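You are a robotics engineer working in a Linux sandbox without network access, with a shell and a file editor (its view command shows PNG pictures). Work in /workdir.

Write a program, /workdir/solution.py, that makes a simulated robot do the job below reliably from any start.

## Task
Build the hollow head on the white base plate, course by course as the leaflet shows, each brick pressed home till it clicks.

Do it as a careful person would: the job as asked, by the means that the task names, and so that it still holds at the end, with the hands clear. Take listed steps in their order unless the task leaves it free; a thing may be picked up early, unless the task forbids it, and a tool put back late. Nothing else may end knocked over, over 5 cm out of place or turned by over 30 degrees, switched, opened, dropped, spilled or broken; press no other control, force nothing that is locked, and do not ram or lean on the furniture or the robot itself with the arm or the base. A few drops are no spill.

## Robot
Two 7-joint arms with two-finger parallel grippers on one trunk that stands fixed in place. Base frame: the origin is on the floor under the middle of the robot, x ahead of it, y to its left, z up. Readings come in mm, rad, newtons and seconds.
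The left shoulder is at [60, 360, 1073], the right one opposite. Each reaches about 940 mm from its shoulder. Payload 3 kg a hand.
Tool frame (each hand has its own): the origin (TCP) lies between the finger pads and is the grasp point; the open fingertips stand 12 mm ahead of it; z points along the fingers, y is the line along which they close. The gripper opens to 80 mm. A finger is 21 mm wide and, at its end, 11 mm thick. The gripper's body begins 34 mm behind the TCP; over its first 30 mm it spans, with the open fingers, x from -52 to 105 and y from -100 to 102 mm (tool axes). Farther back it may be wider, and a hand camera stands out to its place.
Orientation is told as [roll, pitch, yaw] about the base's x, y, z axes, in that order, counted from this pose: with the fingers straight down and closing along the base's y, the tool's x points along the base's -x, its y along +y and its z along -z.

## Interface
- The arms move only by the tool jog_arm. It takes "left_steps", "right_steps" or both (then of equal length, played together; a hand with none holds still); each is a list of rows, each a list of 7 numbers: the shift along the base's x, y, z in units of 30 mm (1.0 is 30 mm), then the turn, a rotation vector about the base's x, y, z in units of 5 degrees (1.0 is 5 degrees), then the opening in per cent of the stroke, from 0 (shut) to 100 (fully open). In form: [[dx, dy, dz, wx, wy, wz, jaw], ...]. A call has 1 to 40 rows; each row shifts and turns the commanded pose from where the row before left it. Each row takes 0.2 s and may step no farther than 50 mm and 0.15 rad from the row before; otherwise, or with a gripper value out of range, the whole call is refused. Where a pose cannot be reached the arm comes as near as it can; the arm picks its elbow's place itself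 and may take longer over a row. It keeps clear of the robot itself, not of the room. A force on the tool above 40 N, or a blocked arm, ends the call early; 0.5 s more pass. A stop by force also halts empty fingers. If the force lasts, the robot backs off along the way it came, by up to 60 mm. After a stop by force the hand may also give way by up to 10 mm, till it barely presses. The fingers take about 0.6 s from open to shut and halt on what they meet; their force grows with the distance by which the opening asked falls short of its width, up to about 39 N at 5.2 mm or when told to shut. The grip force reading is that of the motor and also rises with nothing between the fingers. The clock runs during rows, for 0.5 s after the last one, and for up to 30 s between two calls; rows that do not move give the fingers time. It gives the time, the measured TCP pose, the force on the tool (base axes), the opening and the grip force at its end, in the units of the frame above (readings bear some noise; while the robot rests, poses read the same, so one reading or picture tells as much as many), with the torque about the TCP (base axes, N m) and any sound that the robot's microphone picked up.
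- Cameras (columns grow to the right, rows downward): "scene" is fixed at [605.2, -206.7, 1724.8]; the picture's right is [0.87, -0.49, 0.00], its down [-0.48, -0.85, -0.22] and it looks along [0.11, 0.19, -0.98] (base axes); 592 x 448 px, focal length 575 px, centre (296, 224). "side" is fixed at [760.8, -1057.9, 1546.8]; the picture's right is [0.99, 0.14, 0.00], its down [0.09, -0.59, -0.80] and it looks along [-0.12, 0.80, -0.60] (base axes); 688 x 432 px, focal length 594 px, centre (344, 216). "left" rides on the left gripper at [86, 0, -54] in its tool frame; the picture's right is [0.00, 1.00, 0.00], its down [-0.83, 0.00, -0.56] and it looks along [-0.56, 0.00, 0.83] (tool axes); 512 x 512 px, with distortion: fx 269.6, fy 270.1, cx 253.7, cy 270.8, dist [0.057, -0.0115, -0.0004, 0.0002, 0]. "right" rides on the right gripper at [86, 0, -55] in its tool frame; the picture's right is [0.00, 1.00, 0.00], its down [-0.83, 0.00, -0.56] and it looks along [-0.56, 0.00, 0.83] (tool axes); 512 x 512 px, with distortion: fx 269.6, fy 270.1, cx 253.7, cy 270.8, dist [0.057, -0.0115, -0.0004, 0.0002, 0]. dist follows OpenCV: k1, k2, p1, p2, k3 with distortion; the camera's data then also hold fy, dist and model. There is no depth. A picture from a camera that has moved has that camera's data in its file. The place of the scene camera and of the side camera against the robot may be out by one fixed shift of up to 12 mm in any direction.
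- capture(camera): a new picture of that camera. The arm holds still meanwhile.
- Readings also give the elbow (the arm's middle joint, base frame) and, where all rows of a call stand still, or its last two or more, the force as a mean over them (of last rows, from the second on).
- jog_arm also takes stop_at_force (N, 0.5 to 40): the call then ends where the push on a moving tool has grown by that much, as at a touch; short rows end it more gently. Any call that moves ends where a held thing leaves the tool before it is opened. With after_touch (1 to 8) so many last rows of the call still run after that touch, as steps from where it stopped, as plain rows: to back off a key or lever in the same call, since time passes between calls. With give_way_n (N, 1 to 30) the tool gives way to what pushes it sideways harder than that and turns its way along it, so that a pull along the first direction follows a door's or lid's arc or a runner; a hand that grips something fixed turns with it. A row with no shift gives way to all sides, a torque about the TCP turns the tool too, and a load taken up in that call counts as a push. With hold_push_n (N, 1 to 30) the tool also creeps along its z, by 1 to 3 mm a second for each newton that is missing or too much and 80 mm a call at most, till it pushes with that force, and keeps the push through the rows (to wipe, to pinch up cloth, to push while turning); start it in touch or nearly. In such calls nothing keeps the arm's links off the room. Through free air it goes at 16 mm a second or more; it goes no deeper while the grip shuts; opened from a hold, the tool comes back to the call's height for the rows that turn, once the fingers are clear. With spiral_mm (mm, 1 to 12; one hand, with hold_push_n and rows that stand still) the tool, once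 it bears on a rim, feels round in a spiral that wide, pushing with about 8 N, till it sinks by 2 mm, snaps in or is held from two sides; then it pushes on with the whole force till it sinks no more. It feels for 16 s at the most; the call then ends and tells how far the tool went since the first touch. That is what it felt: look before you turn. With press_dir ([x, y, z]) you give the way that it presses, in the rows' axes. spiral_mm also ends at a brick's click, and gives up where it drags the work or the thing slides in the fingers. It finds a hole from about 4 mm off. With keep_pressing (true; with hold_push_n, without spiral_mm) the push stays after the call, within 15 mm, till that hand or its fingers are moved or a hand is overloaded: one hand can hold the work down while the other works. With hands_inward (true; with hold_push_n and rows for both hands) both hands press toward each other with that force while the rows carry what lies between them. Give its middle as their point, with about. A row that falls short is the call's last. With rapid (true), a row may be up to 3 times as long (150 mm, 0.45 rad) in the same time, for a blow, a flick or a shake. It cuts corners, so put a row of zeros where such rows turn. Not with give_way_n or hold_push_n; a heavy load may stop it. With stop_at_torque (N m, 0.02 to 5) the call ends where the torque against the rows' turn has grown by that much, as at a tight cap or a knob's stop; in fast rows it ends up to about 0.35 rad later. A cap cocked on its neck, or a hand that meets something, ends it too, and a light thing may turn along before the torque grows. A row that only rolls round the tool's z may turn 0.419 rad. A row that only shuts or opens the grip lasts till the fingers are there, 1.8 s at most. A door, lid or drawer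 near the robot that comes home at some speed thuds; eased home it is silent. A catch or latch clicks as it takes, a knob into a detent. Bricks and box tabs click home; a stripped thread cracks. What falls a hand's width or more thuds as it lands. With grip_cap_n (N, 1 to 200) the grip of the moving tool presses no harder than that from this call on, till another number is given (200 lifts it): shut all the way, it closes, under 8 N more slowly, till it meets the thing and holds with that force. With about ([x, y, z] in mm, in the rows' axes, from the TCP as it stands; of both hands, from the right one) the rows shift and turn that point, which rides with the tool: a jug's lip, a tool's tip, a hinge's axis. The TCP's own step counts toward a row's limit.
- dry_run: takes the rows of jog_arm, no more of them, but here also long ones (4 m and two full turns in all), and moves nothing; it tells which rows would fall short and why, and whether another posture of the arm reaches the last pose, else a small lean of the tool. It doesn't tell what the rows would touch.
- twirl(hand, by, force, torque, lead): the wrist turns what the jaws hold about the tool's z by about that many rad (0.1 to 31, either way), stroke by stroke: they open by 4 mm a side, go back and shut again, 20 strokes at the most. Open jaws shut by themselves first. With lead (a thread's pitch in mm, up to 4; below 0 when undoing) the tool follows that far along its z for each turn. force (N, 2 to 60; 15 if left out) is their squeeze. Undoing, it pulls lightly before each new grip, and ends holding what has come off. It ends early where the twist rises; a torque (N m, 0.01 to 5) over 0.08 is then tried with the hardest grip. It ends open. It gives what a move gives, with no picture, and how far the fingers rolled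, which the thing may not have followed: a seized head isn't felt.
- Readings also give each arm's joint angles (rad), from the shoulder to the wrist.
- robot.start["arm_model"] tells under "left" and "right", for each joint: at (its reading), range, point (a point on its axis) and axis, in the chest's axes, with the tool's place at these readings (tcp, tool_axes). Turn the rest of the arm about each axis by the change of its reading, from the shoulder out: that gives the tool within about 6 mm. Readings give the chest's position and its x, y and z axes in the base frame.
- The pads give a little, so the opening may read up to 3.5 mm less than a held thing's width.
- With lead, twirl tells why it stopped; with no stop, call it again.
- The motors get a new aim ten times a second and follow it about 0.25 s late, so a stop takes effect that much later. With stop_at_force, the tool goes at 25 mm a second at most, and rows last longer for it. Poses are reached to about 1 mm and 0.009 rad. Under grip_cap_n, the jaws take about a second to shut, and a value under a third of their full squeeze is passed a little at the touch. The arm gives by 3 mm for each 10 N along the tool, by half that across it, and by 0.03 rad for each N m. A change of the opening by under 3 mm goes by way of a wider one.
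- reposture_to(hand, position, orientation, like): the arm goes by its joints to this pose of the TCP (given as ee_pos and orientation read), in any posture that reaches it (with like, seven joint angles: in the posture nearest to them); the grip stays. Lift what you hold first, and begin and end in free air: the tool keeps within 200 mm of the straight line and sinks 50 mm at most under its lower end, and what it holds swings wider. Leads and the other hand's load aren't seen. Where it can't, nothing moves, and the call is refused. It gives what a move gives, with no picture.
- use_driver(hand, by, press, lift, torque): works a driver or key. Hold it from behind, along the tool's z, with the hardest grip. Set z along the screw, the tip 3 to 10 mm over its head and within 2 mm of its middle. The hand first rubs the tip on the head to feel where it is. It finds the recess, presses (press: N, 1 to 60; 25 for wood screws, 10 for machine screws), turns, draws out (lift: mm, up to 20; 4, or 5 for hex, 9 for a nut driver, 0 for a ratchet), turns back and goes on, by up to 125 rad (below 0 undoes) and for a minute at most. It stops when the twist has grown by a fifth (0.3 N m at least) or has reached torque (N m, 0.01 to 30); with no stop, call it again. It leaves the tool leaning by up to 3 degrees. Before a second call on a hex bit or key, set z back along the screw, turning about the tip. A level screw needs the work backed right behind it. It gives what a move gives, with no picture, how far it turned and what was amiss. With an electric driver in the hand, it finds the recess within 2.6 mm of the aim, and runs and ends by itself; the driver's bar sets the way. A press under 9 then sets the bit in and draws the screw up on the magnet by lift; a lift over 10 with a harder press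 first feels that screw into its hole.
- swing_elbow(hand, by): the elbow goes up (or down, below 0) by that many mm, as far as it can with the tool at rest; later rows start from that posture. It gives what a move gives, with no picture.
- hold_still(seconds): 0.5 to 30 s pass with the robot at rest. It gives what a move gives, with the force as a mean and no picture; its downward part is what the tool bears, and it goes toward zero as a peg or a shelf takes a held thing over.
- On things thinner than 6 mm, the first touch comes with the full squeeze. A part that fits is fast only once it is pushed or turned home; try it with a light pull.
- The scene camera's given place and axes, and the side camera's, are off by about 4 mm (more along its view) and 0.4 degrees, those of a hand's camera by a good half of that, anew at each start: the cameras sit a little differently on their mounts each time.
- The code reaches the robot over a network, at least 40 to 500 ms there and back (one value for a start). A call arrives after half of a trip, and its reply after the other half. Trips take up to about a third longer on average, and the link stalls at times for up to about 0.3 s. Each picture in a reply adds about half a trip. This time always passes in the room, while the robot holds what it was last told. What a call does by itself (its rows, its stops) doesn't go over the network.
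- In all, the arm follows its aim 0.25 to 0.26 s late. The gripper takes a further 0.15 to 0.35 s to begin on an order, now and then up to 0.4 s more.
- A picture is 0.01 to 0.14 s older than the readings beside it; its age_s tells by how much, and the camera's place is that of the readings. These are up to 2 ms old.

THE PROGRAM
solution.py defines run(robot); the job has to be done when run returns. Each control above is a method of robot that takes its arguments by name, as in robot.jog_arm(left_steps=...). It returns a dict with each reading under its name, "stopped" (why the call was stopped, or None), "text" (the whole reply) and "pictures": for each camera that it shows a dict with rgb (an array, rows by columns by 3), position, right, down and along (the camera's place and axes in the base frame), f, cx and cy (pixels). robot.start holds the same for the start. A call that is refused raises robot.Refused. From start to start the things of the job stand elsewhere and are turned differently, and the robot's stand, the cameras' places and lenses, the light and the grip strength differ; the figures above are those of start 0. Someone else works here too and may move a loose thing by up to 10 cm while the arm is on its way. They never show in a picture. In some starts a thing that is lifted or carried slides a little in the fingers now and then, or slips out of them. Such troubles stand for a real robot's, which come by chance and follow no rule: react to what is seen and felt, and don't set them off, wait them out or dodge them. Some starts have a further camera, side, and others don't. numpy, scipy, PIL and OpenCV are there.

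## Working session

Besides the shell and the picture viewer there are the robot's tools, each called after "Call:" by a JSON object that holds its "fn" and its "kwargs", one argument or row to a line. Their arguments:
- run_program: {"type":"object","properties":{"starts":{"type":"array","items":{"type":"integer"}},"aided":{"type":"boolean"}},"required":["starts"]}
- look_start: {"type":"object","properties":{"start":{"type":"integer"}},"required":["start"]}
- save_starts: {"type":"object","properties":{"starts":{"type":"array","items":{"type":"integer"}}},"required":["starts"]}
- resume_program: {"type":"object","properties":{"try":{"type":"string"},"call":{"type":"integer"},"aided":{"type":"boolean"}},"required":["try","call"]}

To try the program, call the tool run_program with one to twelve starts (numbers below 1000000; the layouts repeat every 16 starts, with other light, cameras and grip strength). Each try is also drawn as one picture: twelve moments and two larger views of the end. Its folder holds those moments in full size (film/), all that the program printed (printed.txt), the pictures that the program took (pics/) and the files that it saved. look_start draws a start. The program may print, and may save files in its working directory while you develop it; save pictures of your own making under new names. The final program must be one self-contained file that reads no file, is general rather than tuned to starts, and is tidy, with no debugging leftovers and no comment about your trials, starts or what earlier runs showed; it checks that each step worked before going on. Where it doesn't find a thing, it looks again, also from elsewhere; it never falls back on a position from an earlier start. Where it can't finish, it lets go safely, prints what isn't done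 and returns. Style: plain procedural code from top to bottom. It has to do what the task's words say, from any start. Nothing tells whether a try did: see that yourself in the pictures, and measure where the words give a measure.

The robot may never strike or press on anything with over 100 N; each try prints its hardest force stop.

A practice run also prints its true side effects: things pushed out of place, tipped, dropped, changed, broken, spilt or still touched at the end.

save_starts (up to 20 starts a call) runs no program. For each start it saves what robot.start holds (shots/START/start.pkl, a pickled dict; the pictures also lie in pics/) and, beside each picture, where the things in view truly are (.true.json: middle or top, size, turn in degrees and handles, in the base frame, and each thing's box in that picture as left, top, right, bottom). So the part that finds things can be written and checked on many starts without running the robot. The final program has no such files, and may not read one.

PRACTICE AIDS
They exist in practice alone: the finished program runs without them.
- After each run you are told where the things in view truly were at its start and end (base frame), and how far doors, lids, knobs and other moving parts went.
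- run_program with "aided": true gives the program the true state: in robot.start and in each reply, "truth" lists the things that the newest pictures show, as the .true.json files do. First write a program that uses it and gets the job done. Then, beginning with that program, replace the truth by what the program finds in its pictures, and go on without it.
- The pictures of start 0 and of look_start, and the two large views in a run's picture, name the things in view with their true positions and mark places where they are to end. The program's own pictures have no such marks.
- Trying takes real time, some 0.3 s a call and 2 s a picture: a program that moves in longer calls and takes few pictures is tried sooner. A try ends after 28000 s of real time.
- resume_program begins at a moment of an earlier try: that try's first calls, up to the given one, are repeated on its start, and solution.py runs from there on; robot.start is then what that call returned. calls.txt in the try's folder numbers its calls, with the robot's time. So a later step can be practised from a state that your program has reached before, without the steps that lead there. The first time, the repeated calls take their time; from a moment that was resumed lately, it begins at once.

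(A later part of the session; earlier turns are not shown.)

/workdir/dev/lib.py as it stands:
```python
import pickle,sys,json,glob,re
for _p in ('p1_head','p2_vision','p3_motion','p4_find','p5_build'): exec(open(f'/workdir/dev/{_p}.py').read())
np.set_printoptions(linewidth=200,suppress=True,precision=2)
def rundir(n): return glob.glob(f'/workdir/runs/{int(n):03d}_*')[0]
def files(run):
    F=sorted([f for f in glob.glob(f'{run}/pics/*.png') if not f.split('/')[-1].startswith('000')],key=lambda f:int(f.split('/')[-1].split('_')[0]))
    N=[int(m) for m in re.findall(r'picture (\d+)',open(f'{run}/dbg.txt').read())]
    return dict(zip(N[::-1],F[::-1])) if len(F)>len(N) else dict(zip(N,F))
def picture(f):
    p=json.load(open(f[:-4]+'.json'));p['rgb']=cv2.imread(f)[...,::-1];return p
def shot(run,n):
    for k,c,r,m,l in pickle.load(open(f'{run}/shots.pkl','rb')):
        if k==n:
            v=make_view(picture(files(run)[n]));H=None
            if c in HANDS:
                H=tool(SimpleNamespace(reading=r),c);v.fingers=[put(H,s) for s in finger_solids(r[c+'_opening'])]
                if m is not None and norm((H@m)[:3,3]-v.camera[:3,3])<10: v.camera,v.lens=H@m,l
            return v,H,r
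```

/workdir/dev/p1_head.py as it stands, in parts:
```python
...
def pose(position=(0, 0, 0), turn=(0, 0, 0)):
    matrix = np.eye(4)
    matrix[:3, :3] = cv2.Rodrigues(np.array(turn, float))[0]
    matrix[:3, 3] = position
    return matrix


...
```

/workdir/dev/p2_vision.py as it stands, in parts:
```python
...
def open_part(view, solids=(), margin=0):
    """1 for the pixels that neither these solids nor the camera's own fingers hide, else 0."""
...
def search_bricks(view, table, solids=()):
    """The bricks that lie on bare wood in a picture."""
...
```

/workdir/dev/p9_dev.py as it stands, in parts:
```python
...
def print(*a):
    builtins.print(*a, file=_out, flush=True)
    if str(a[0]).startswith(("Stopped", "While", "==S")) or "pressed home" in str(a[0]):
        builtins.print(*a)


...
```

View /workdir/view/a.png

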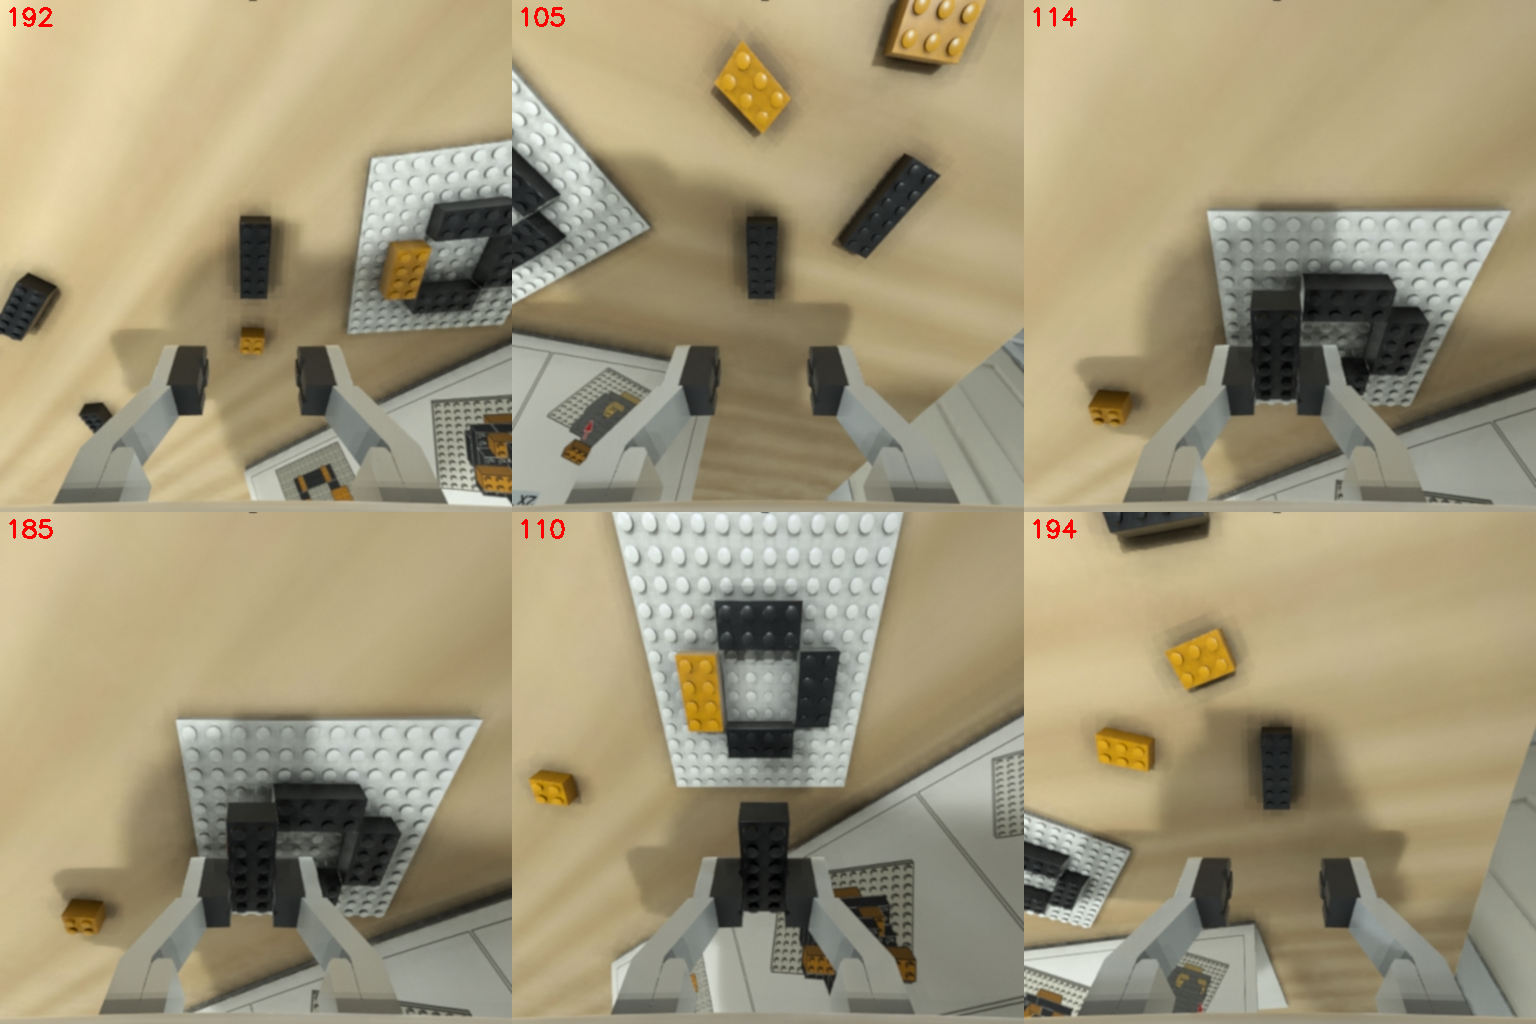

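```bash
cd /workdir/dev; cat > u6.py <<'EOF'
exec(open('/workdir/dev/lib.py').read())
run=rundir(sys.argv[1]);I=[]
for n in map(int,sys.argv[2:]):
    view,H,r=shot(run,n)
    seen=open_part(view)>0
    wood = ((abs(view.warmth - view.wood) < 0.2) & (view.light > 3.9) & seen).astype(np.float32)
    weight = cv2.GaussianBlur(wood, (0, 0), 12) + 1e-4
    warmer = view.warmth - (cv2.GaussianBlur(view.warmth * wood, (0, 0), 12) + 1e-4 * view.wood) / weight
    lighter = view.light - (cv2.GaussianBlur(view.light * wood, (0, 0), 12) + 1e-4 * 5) / weight
    c=np.s_[190:330,190:330]
    row=[view.rgb[c][...,::-1].astype('u1')]+[cv2.applyColorMap((np.clip(x[c],0,1)*255).astype('u1'),cv2.COLORMAP_JET) for x in(-warmer*1.5,-lighter/2,((warmer < -0.25) | ((lighter < -0.85) & (warmer < 0.25)))*1.)]
    I.append(cv2.resize(np.hstack(row),None,fx=3,fy=3,interpolation=0))
    print(view.wood,[(b.colour,b.length,b.pose[:2,3],round(b.misfit,2)) for b in search_bricks(view,740) if b.grain<.7])
cv2.imwrite('../view/a.png',np.vstack(I))
EOF
python3 u6.py 18 192 105 194
```

```text
0.34 []
0.36 [('black', 6, array([445.58, 157.6 ]), np.float64(0.79)), ('black', 6, array([510.71, 154.8 ]), np.float64(1.29)), ('yellow', 3, array([476.62,  86.46]), np.float64(0.77))]
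0.36 [('black', 6, array([444.82, 157.73]), np.float64(0.87)), ('yellow', 3, array([415.48, 100.99]), np.float64(0.69)), ('yellow', 3, array([476.43,  86.04]), np.float64(0.35))]
```

View /workdir/view/a.png

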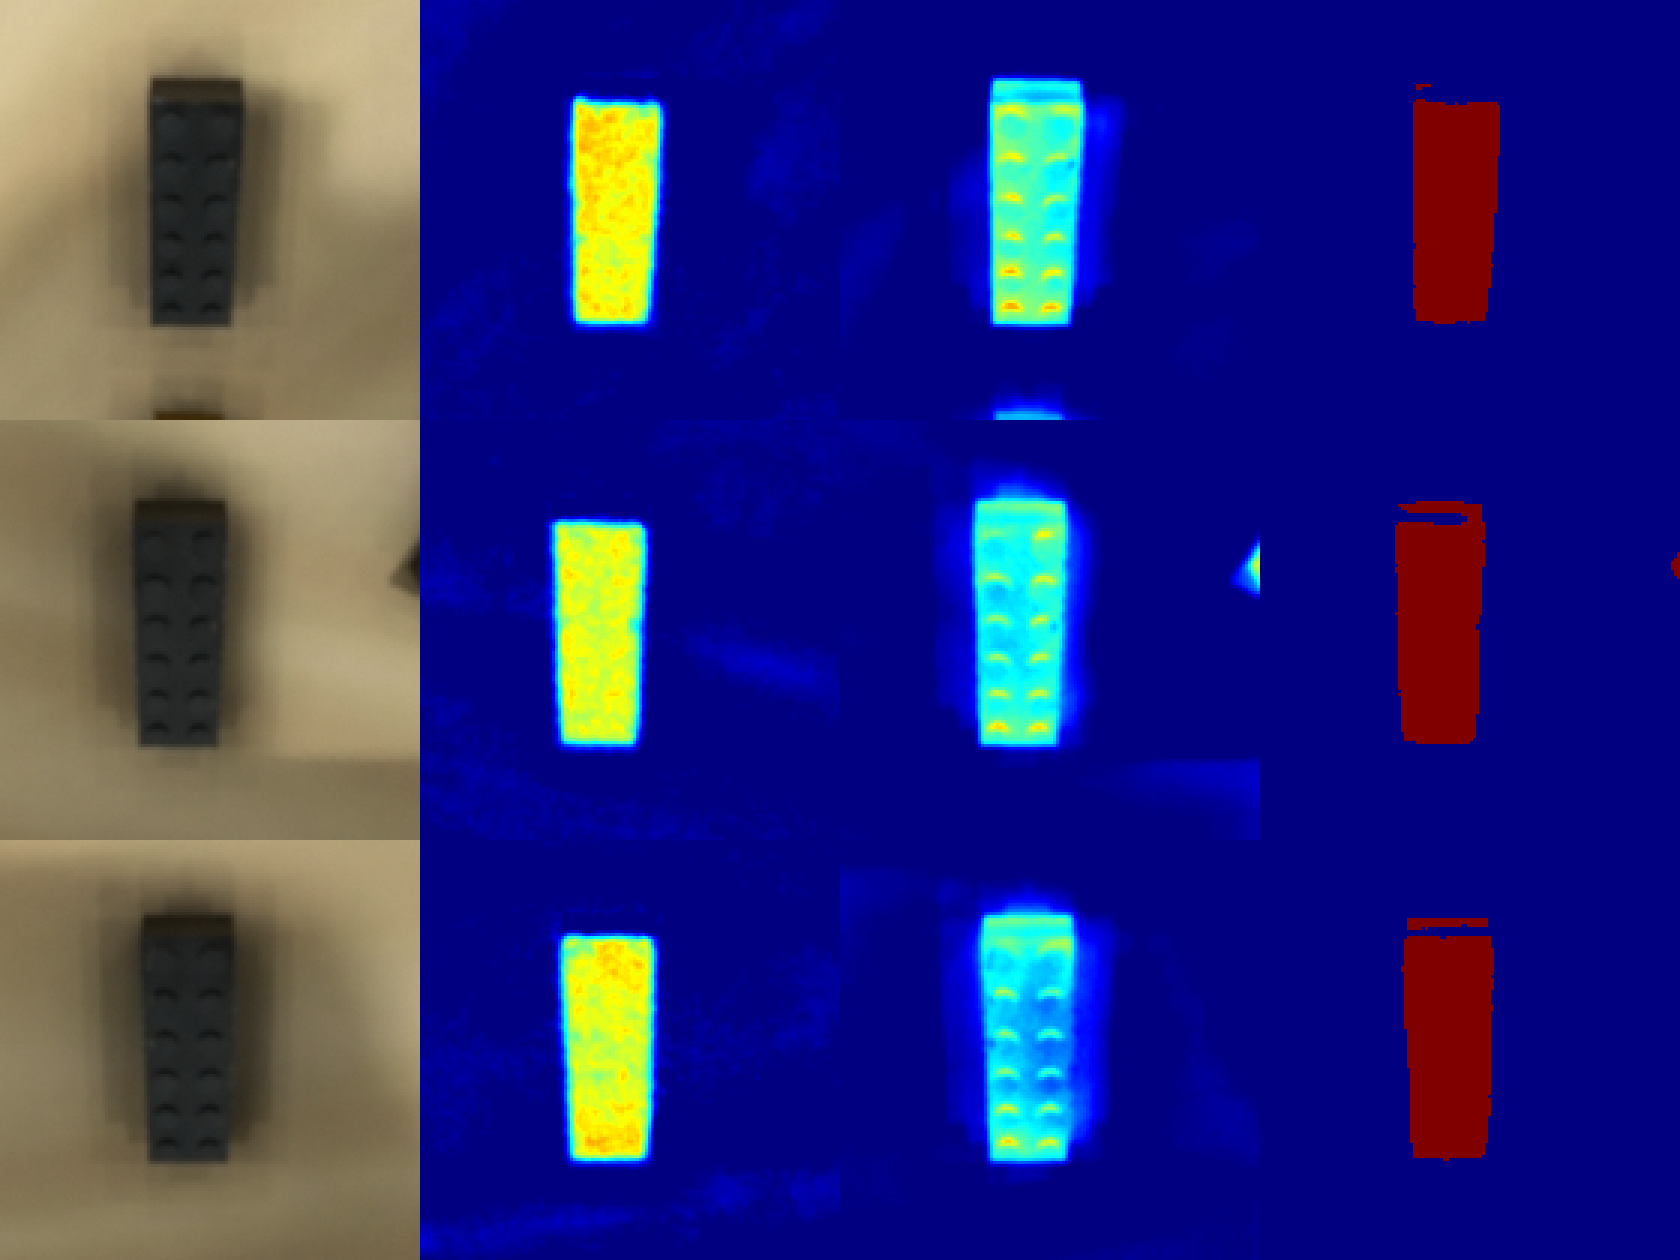

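```bash
cd /workdir/dev; ls -la; wc -l p*.py; cat mk.py; cat p1_head.py
```

```text
total 196
drwxr-xr-x 3 agent agent  4096 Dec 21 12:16 .
drwxr-xr-x 8 agent agent  4096 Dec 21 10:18 ..
-rw-r--r-- 1 agent agent  1452 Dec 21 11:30 e0.py
-rw-r--r-- 1 agent agent  2212 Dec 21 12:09 e1.py
-rw-r--r-- 1 agent agent  1106 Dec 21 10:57 lib.py
-rw-r--r-- 1 agent agent   573 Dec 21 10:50 mk.py
-rw-r--r-- 1 agent agent   502 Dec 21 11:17 mkx.py
drwxr-xr-x 2 agent agent  4096 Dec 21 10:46 old
-rw-r--r-- 1 agent agent  5801 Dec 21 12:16 p1_head.py
-rw-r--r-- 1 agent agent 14430 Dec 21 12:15 p2_vision.py
-rw-r--r-- 1 agent agent  9173 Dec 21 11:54 p3_motion.py
-rw-r--r-- 1 agent agent  8109 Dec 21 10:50 p4_find.py
-rw-r--r-- 1 agent agent 17003 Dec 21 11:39 p5_build.py
-rw-r--r-- 1 agent agent  1773 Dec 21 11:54 p9_dev.py
-rw-r--r-- 1 agent agent   882 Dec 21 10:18 rect_leaf.py
-rw-r--r-- 1 agent agent   726 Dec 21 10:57 show.py
-rw-r--r-- 1 agent agent  1081 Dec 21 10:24 t0.py
-rw-r--r-- 1 agent agent   776 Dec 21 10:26 t1.py
-rw-r--r-- 1 agent agent  1150 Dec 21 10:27 t2.py
-rw-r--r-- 1 agent agent  1050 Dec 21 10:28 t3.py
-rw-r--r-- 1 agent agent  1305 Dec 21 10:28 t4.py
-rw-r--r-- 1 agent agent  1638 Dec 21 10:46 t5.py
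-rw-r--r-- 1 agent agent   856 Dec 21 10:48 t6.py
-rw-r--r-- 1 agent agent   397 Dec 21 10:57 t7.py
-rw-r--r-- 1 agent agent  1357 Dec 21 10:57 t8.py
-rw-r--r-- 1 agent agent   555 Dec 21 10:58 t9.py
-rw-r--r-- 1 agent agent  1216 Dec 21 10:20 truth.py
-rw-r--r-- 1 agent agent  1103 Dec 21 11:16 u1.py
-rw-r--r-- 1 agent agent   364 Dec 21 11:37 u2.py
-rw-r--r-- 1 agent agent   624 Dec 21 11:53 u3.py
-rw-r--r-- 1 agent agent   337 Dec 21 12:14 u4.py
-rw-r--r-- 1 agent agent   572 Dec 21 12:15 u5.py
-rw-r--r-- 1 agent agent   988 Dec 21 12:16 u6.py
-rw-r--r-- 1 agent agent  3207 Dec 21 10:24 v0.py
-rw-r--r-- 1 agent agent  2073 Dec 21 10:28 v1.py
-rw-r--r-- 1 agent agent  2304 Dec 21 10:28 x0.py
-rw-r--r-- 1 agent agent   715 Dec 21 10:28 x1.py
-rw-r--r-- 1 agent agent  1577 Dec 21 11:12 xb.py
  146 p1_head.py
  259 p2_vision.py
  187 p3_motion.py
  171 p4_find.py
  357 p5_build.py
   56 p9_dev.py
 1176 total
import sys,re
# mk.py final | dev [limit] [state.pkl]
src=''.join(open(f'/workdir/dev/{p}.py').read() for p in('p1_head','p2_vision','p3_motion','p4_find','p5_build'))
if sys.argv[1]=='final':
    src=''.join(l for l in src.splitlines(True) if '#DBG' not in l)
else:
    src+=open('/workdir/dev/p9_dev.py').read()
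    src+=f"\n\nLIMIT = {sys.argv[2] if len(sys.argv)>2 else 99}\nRESUME = {open(sys.argv[3],'rb').read().hex() if len(sys.argv)>3 else ''!r}\n"
compile(src,'solution.py','exec')
open('/workdir/solution.py','w').write(src);print(len(src.splitlines()),'lines')
"""Builds the hollow brick head of the leaflet on the white base plate.

The arm nearer to the plate builds. It calibrates its camera on the plate, picks each brick,
measures brick and plate in one picture, sets the brick on its studs and presses till it clicks.
Bricks that it cannot take as they lie are first brought to a free spot by either arm.

Lengths are in mm and angles in rad. Poses are 4 x 4 matrices, in the base frame unless told
otherwise. A brick's origin is the middle of its underside, the plate's the middle of its top face.
A hand's origin is its TCP, with z back along the fingers, y across them and the camera toward -x.
"""
import itertools
from types import SimpleNamespace

import cv2
import numpy as np
from numpy.linalg import inv, norm
from scipy.ndimage import binary_fill_holes, gaussian_filter1d
from scipy.optimize import least_squares
from scipy.signal import find_peaks
from scipy.spatial.transform import Rotation

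PITCH, COURSE, STUD, STUD_RADIUS = 8.0, 9.6, 1.7, 2.4
PLATE_HALF, PLATE_THICK = np.array([55.9, 47.9]), 3.2
LEAFLET_WIDE, LEAFLET_HIGH, LEAFLET_LEAN = 420.0, 297.0, np.radians(60)
HANDS = ("left", "right")
FINGERTIP, STROKE = 12.0, 80.0
WRIST_BACK, WRIST_ASIDE, ARM_LONG, ARM_SHORT = 207.0, 88.0, 714.0, 205.0
WRIST_MIDDLE, WRIST_PLAY = {"left": -np.pi / 4, "right": np.pi / 4}, np.radians(150)
CRUISE = 75.0                       # height of the TCP over the table on the way
LOW_GRIP, HIGH_GRIP = 15.5, 18.6    # heights of the TCP over a held brick's underside
GIVE = 0.55                         # mm by which the arm gives way to each newton from below
GAMMA = 2.8                         # undoes the cameras' tone curve, under which blur shifts an edge
CLOSE_GRAIN = 0.9                   # mm a pixel, up to which a brick counts as seen from close by

# Where the landings of a held brick are aimed, along it and across it from its seat.
SEEK = [(0, 0)] * 4 + [(0.4, 0), (-0.4, 0), (0, 0.3), (0, -0.3), (0.8, 0), (-0.8, 0), (0.3, 0.3), (-0.3, -0.3),
                       (0.3, -0.3), (-0.3, 0.3), (0, 0), (0, 0)]

# The leaflet's steps: step, colour, length in studs, course, middle in studs from the plate's
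# middle (x to the right, y to the back), direction in degrees, and how far from its middle in that
# direction the brick is gripped, so that the fingers miss the bricks beside it.
PLAN = [SimpleNamespace(**dict(zip(("step", "colour", "length", "course", "x", "y", "way", "grip"), row))) for row in (
    (2, "yellow", 4, 0, 0, -3, 0, 0), (2, "black", 4, 0, 0, 3, 0, 0),
    (3, "black", 4, 0, -3, 0, 90, 0), (3, "black", 4, 0, 3, 0, 90, 0),
    (4, "black", 6, 1, -1, -3, 0, 6), (4, "black", 6, 1, 1, 3, 0, -6),
    (5, "black", 6, 1, -3, 1, 90, -8), (5, "black", 6, 1, 3, -1, 90, 8),
    (6, "black", 4, 2, 0, 3, 0, 0), (6, "black", 4, 2, -3, 0, 90, 0), (6, "black", 4, 2, 3, 0, 90, 0),
    (7, "yellow", 2, 2, -2, -3, 90, -4), (7, "yellow", 2, 2, 2, -3, 90, -4), (7, "black", 2, 2, 0, -3, 0, 0),
    (8, "black", 4, 3, 0, -3, 0, 0), (8, "black", 4, 3, 0, 3, 0, 0),
    (9, "yellow", 3, 3, -3.5, 0, 0, 0), (9, "yellow", 3, 3, 3.5, 0, 0, 0))]


class Trouble(Exception):
    """A step went wrong in a way that the program cannot mend."""


# ---------------------------------------------------------------- geometry

def pose(position=(0, 0, 0), turn=(0, 0, 0)):
    matrix = np.eye(4)
    matrix[:3, :3] = cv2.Rodrigues(np.array(turn, float))[0]
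    matrix[:3, 3] = position
    return matrix


def level(x, y, z, yaw=0.0):
    return pose((x, y, z), (0, 0, yaw))


def raised(matrix, by):
    return pose((0, 0, by)) @ matrix


def twist(six):
    return pose(six[:3], six[3:6])


def turn_of(matrix):
    return Rotation.from_matrix(matrix[:3, :3]).as_rotvec()


def yaw_of(matrix):
    return np.arctan2(-matrix[0, 1], matrix[1, 1])


def apart(first, second):
    return norm(first[:2, 3] - second[:2, 3])


def wrapped(angle, period=2 * np.pi):
    return (angle + period / 2) % period - period / 2


def put(matrix, points):
    return np.asarray(points, float) @ matrix[:3, :3].T + matrix[:3, 3]


def box(low, high):
    return np.array(list(itertools.product(*zip(low, high))), float)


def grid(*axes):
    return np.stack(np.meshgrid(*axes, indexing="ij"), -1).reshape(-1, len(axes)).astype(float)


def brick_half(length):
    return np.array([length * PITCH / 2 - 0.1, PITCH - 0.1])


def brick_corners(length):
    """Corners of the convex hull of a brick with its studs."""
    half = brick_half(length)
    return np.vstack([box((*-half, 0), (*half, COURSE)), box((*-half + 2.2, COURSE), (*half - 2.2, COURSE + STUD))])


def seat_of(part):
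    """Where a part of the plan belongs, in the plate's frame."""
    return level(part.x * PITCH, part.y * PITCH, part.course * COURSE, np.radians(part.way))


def built_solids(parts, plate):
    return [put(plate @ seat_of(part), brick_corners(part.length)) for part in parts]


def plate_solid(plate):
    return put(plate, box((*-PLATE_HALF, -PLATE_THICK), (*PLATE_HALF, STUD)))


def leaflet_solid(leaflet):
    back, up = LEAFLET_HIGH * np.cos(LEAFLET_LEAN), LEAFLET_HIGH * np.sin(LEAFLET_LEAN)
    section = [*np.linspace((-6, 0), (back - 6, up + 6), 8), (2 * back, 0)]
    return put(leaflet, [(x, y, z) for x in np.linspace(-1, 1, 15) * (LEAFLET_WIDE / 2 + 6) for y, z in section])


def finger_solids(opening):
    solids = []
    for side in (-1, 1):
        solids.append(box((-9, side * opening / 2, 1 - FINGERTIP), (9, side * (opening / 2 + 13), 6)))
        solids.append(box((-11, side * (opening / 2 + 3), 4), (11, side * (opening / 2 + 28), 40)))
    return solids


HAND_BODY = np.vstack([grid(np.linspace(-36, 52, 8), np.linspace(-102, 102, 17), (34, 110)),
                       grid(np.linspace(-105, -48, 6), np.linspace(-28, 28, 5), (34, 110))])
```

```bash
cd /workdir/dev; cat p2_vision.py
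```

```text
# ---------------------------------------------------------------- pictures

def make_view(picture):
    """A picture with its camera's pose, its lens and the maps that the searches share."""
    camera = pose(picture["position"])
    camera[:3, :3] = Rotation.from_matrix(np.c_[picture["right"], picture["down"], picture["along"]]).as_matrix()
    lens = np.r_[picture["f"], picture.get("fy", picture["f"]), picture["cx"], picture["cy"],
                 picture.get("dist", np.zeros(5))]
    rgb = np.asarray(picture["rgb"], np.float32)
    soft = np.log(cv2.GaussianBlur(rgb, (0, 0), 0.6) + 8)
    warmth = soft[..., 0] - soft[..., 2]
    counts, edges = np.histogram(warmth[soft[..., 0] > 4.2], bins=65, range=(0, 1.3))
    wood = edges[np.argmax(gaussian_filter1d(counts * (edges[:-1] - 0.2).clip(0), 4))]
    return SimpleNamespace(camera=camera, lens=lens, rgb=rgb, warmth=warmth, light=soft[..., 0], wood=wood, fingers=[])


def lens_map(lens, points):
    """Pixels of points given in the camera's axes."""
    fx, fy, cx, cy, k1, k2, p1, p2, k3 = lens
    depth = np.maximum(points[..., 2], 5.0)
    x, y = points[..., 0] / depth, points[..., 1] / depth
    r2 = np.minimum(x * x + y * y, 2.5)
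    gain = 1 + r2 * (k1 + r2 * (k2 + r2 * k3)) + 2 * (p2 * x + p1 * y)
    return np.stack([cx + fx * (x * gain + p2 * r2), cy + fy * (y * gain + p1 * r2)], -1)


def project(view, points):
    return lens_map(view.lens, put(inv(view.camera), points))


def on_level(view, pixels, z):
    """Where the rays through pixels meet the level plane at height z."""
    fx, fy, cx, cy = view.lens[:4]
    matrix = np.array([[fx, 0, cx], [0, fy, cy], [0, 0, 1]])
    flat = cv2.undistortPoints(np.asarray(pixels, float).reshape(-1, 1, 2), matrix, view.lens[4:])[:, 0]
    rays = np.c_[flat, np.ones(len(flat))] @ view.camera[:3, :3].T
    return view.camera[:3, 3] + rays * ((z - view.camera[2, 3]) / np.minimum(rays[:, 2:], -1e-3))


def grain_at(view, place):
    """The size of a pixel at a place."""
    return norm(place[:3, 3] - view.camera[:3, 3]) / view.lens[0]


def sample(image, pixels, method=cv2.INTER_LINEAR):
    """The image's values at pixels, 0 outside it."""
    pixels = np.asarray(pixels, np.float32)
    values = cv2.remap(image, pixels.reshape(-1, pixels.shape[-2], 2), None, method)
    return values.reshape(pixels.shape[:-1] + image.shape[2:])


def open_part(view, solids=(), margin=0):
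    """1 for the pixels that neither these solids nor the camera's own fingers hide, else 0."""
    mask = np.ones(view.warmth.shape, np.uint8)
    for corners in list(solids) + view.fingers:
        ahead = corners[put(inv(view.camera), corners)[:, 2] > 5]
        if len(ahead):
            cv2.fillConvexPoly(mask, cv2.convexHull((project(view, ahead) * 16).round().astype(np.int32)), 0, shift=4)
    return cv2.erode(mask, np.ones((2 * margin + 1, 2 * margin + 1)), borderValue=0).astype(np.float32)


def whiteness(view):
    """About 1 on white things, 0 on wood and on dark things."""
    wood = abs(view.warmth - view.wood) < 0.15
    bright = view.light > np.median(view.light[wood]) - 0.7 if wood.any() else True
    return (((view.wood - view.warmth - 0.1) / 0.2).clip(0, 1) * bright).astype(np.float32)


def search_plate(view, heights, solids=()):
    """Rough pose of the plate, as a white rectangle on a ground that is not white, or None."""
    white, seen = whiteness(view), open_part(view, solids)
    cell = 3.0
    xs, ys, near = np.arange(100, 1000, cell), np.arange(-800, 800, cell), np.arange(-32, 33) * cell
    stamps = []
    for yaw in np.radians(np.arange(0, 180, 4)):
        local = put(level(0, 0, 0, -yaw), grid(near, near, [0]))[:, :2]
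        beyond = (abs(local) - PLATE_HALF).max(1).reshape(len(near), -1)
        inner, outer = (beyond < -1) & (beyond > -12), (beyond > 1) & (beyond < 12)
        stamps.append((yaw, (inner / inner.sum() - outer / outer.sum()).astype(np.float32)))
    best, found = 0.55, None
    for z in heights:
        pixels = project(view, grid(xs, ys, [z])).reshape(len(xs), len(ys), 2)
        top = (sample(white, pixels) - 0.5) * sample(seen, pixels)
        for yaw, stamp in stamps:
            _, score, _, (j, i) = cv2.minMaxLoc(cv2.matchTemplate(top, stamp, cv2.TM_CCORR))
            if score > best:
                best, found = score, level(xs[i + 32], ys[j + 32], z, yaw)
    return found


def search_leaflet(views, plate):
    """Pose of the middle of the leaflet's foot (x along it, y into the leaflet), or None."""
    slope = np.array([0, np.cos(LEAFLET_LEAN), np.sin(LEAFLET_LEAN)])
    across, up = np.linspace(-0.47, 0.47, 12) * LEAFLET_WIDE, np.linspace(0.08, 0.9, 6) * LEAFLET_HIGH

    def rim(margin):
        points = [(a, -margin) for a in across] + [(s * (LEAFLET_WIDE / 2 + margin), b) for s in (-1, 1) for b in up]
        return np.array([(a, 0, -1) + b * slope for a, b in points])

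    def stands(trials, points):
        cos, sin = np.cos(trials[:, :1]), np.sin(trials[:, :1])
        x, y = points[:, 0] + trials[:, 1:2], points[:, 1] + trials[:, 2:3]
        return np.stack([cos * x - sin * y, sin * x + cos * y, points[:, 2] + 0 * x], -1) + plate[:3, 3]

    maps = [(view, cv2.morphologyEx(whiteness(view), cv2.MORPH_CLOSE, np.ones((5, 5))),
             (abs(view.warmth - view.wood) < 0.25).astype(np.float32)) for view in views]
    trials = grid(np.radians(np.arange(0, 360, 5)), np.arange(-400, 401, 30), np.arange(40, 460, 15))
    for margin, step in ((16, 1.0), (10, 0.4), (6, 0.2), (5, 0.1)):
        score = np.zeros(len(trials))
        for view, white, wood in maps:
            for part in np.array_split(np.arange(len(trials)), len(trials) // 20000 + 1):
                score[part] += (sample(white, project(view, stands(trials[part], rim(-margin))))
                                * sample(wood, project(view, stands(trials[part], rim(margin))))).mean(1)
        best = trials[np.argsort(-score)[:6]]
        nearby = np.linspace(-1, 1, 7) * step
        trials = (best[:, None] + grid(nearby * 0.07, nearby * 30, nearby * 15)).reshape(-1, 3)
    if score.max() < 0.4:
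        return None
    return level(*stands(best[:1], np.array([[0, 0, -PLATE_THICK]]))[0, 0], best[0, 0])


def fit_outline(view, outline, rim, corners, middle):
    """Slides and turns a convex thing on its level till it fills an outline that lacks a rim of so many pixels.

    Gives its pose and the misfit in pixels.
    """
    angles = np.arange(32) * np.pi / 16
    ways = np.c_[np.cos(angles), np.sin(angles)]
    reach = (outline @ ways.T).max(0) + rim
    yaws = np.radians(np.arange(0, 180, 6))
    for spread in (6, 3, 0):
        shapes = np.array([put(level(*middle, yaw), corners) for yaw in yaws])
        gaps = reach - (project(view, shapes) @ ways.T).max(1)
        here, *beside = project(view, middle + np.array([(0, 0, 0), (1, 0, 0), (0, 1, 0)]))
        effects = np.c_[ways @ (beside - here).T, np.ones(len(ways))]
        cures = np.linalg.lstsq(effects, gaps.T, rcond=None)[0].T
        cures[:, 2] = cures[:, 2].clip(-0.7, 0.7)
        misfits = np.sqrt(((gaps - cures @ effects.T) ** 2).mean(1))
        best = misfits.argmin()
        middle, yaw = middle + (*cures[best, :2], 0), yaws[best]
        yaws = yaw + np.radians(np.linspace(-spread, spread, 9))
    return level(*middle, yaw), misfits[best]


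def search_bricks(view, table, solids=()):
    """The bricks that lie on bare wood in a picture."""
    seen, inside = open_part(view, solids) > 0, open_part(view, solids, 1) > 0
    wood = ((abs(view.warmth - view.wood) < 0.2) & (view.light > 3.9) & seen).astype(np.float32)
    weight = cv2.GaussianBlur(wood, (0, 0), 12) + 1e-4
    warmer = view.warmth - (cv2.GaussianBlur(view.warmth * wood, (0, 0), 12) + 1e-4 * view.wood) / weight
    lighter = view.light - (cv2.GaussianBlur(view.light * wood, (0, 0), 12) + 1e-4 * 5) / weight
    bare = (abs(view.warmth - view.wood) < 0.14) & (view.light > np.average(view.light, weights=wood + 1e-9) - 0.9)
    bricks = []
    for colour, rim, mask in (("black", 1.5, (warmer < -0.25) | ((lighter < -0.85) & (warmer < 0.25))),
                              ("yellow", 0.4, (warmer > 0.27) & (lighter > -1.1))):
        mask = binary_fill_holes(cv2.morphologyEx((mask & seen).astype(np.uint8), cv2.MORPH_CLOSE, np.ones((3, 3))))
        mask = cv2.morphologyEx(mask.astype(np.uint8), cv2.MORPH_OPEN, np.ones((3, 3)))
        count, labels, stats, _ = cv2.connectedComponentsWithStats(mask)
        for label in range(1, count):
            if not 25 < stats[label, cv2.CC_STAT_AREA] < 30000:
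                continue
            blob = (labels == label).astype(np.uint8)
            outline = cv2.convexHull(cv2.findNonZero(blob))[:, 0].astype(np.float32)
            spots = on_level(view, outline, table + COURSE / 2)
            middle, sides, _ = cv2.minAreaRect(spots[:, :2].astype(np.float32))
            ring = cv2.dilate(blob, np.ones((11, 11))) > cv2.dilate(blob, np.ones((5, 5)))
            if (min(sides) < 9 or max(sides) > 90 or not inside[blob > 0].all()
                    or bare[ring].mean() < 0.6 or blob.sum() < 0.75 * cv2.contourArea(outline)):
                continue
            fits = []
            for length in sorted({part.length for part in PLAN if part.colour == colour}):
                place, misfit = fit_outline(view, outline, rim, brick_corners(length), np.r_[middle, table])
                fits.append(SimpleNamespace(colour=colour, length=length, pose=place, misfit=misfit,
                                            grain=grain_at(view, place)))
            brick = min(fits, key=lambda fit: fit.misfit)
            if brick.misfit < max(1.2, 1.4 / brick.grain) and brick.grain < 2.6:
                bricks.append(brick)
    return bricks


def find_edges(view, seen, marks, ridges, reach):
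    """Looks across each mark for a step down in the blue, or for a dark line where ridges says so.

    A mark is a point, a point beside it along the edge and one on the edge's dark side. Gives the pixels
    found, the directions across the edges, and which marks are in sight and which were found.
    """
    middle, along, outside = np.moveaxis(project(view, marks), 1, 0)
    along = (along - middle) / norm(along - middle, axis=1, keepdims=True)
    across = np.c_[along[:, 1], -along[:, 0]]
    across *= np.sign((across * (outside - middle)).sum(1, keepdims=True))
    steps = np.arange(-reach - 3, reach + 3.01, 0.25)
    lines = middle[:, None] + across[:, None] * steps[:, None]
    values = sum(sample(view.rgb, lines + side * along[:, None], cv2.INTER_CUBIC)[..., 2] for side in (-1, 0, 1)) / 3
    strength = np.where(ridges[:, None], 16 * gaussian_filter1d(values, 4, order=2),
                        -4 * gaussian_filter1d(values, 3, order=1)) / (values.mean(1, keepdims=True) + 10)
    peak = strength[:, 12:-12].argmax(1) + 12
    before, top, after = (strength[np.arange(len(peak)), peak + shift] for shift in (-1, 0, 1))
    offset = steps[peak] + 0.125 * (before - after) / np.minimum(before - 2 * top + after, -1e-9)
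    pixels = middle + across * offset[:, None]
    in_sight = np.minimum(sample(seen, middle), sample(seen, pixels)) > 0.99
    return pixels, across, in_sight, in_sight & (top > np.maximum(before, after)) & (top > 0.02)


def plate_marks(eye):
    """Marks on the plate's four sides (kinds 0 to 3) and on the shaded flanks of its studs (kind 4)."""
    marks, kinds = [], []
    for kind, (axis, side) in enumerate(itertools.product((0, 1), (-1, 1))):
        along, out = np.eye(3)[axis], side * np.eye(3)[1 - axis]
        for length in np.arange(2 - PLATE_HALF[axis], PLATE_HALF[axis] - 1, 2):
            point = length * along + PLATE_HALF[1 - axis] * out
            marks.append((point, point + 0.1 * along, point + 0.1 * out))
            kinds.append(kind)
    for stud in grid(np.arange(-6.5, 7) * PITCH, np.arange(-5.5, 6) * PITCH, [STUD / 2]):
        for angle in np.arctan2(eye[1] - stud[1], eye[0] - stud[0]) + np.radians((-50, 0, 50)):
            out = np.array([np.cos(angle), np.sin(angle), 0])
            point = stud + STUD_RADIUS * out
            marks.append((point, point + 0.1 * np.array([-out[1], out[0], 0]), point + 0.1 * out))
            kinds.append(4)
    return np.array(marks), np.array(kinds)


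def fit_plate(view, start, slack, built=(), solids=()):
    """Exact pose of the plate and the edges that gave it, or None. slack tells how far each freedom is in doubt."""
    change = np.zeros(6)
    for reach in (14, 6, 2.5, 1.5):
        place = start @ twist(change)
        marks, kinds = plate_marks(put(inv(place), view.camera[:3, 3]))
        seen = open_part(view, built_solids(built, place) + list(solids), 5)
        pixels, across, in_sight, found = find_edges(view, seen, put(place, marks), kinds == 4, reach)
        found &= (kinds < 4) | (reach < 2)
        if found.sum() < 30:
            return None

        def misfit(trial):
            gaps = ((project(view, put(start @ twist(trial), marks[:, 0])) - pixels) * across).sum(1)
            return np.r_[gaps[found], 0.3 * trial / slack]

        change = least_squares(misfit, change, loss="cauchy", f_scale=max(0.25, reach / 6), x_scale=slack).x
    good = found.copy()
    good[found] = abs(misfit(change)[:-6]) < 0.8
    shares = [good[kinds == kind].sum() / max(in_sight[kinds == kind].sum(), 12) for kind in range(5)]
    print("   plate", change[:3], change[3:] * 1e3, np.array(shares), good.sum(), misfit(change)[:-6][good[found]].std().round(2))  #DBG
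    if sorted(shares[:4])[1] < 0.4 or shares[4] < 0.3:
        return None
    return SimpleNamespace(pose=start @ twist(change), points=marks[good, 0], pixels=pixels[good],
                           across=across[good], studs=kinds[good] == 4)


def near_end(view, place, length):
    """How far along itself a held brick lies from a pose, by the lower edge of its near end, or None."""
    shifts = np.arange(3.5, -3.5, -0.04)
    points = grid(shifts - brick_half(length)[0], np.linspace(-5, 5, 21), [0]).reshape(len(shifts), -1, 3)
    colours = np.median(sample(view.rgb, project(view, put(place, points)), cv2.INTER_CUBIC), axis=1)
    light = (colours.clip(0) / colours.max()) ** GAMMA
    slope = norm(gaussian_filter1d(light, 8, axis=0, order=1, mode="nearest"), axis=1) / 0.04
    peaks = find_peaks(slope, height=max(0.5 * slope.max(), 0.15))[0]
    return shifts[peaks[0]] if len(peaks) else None
```

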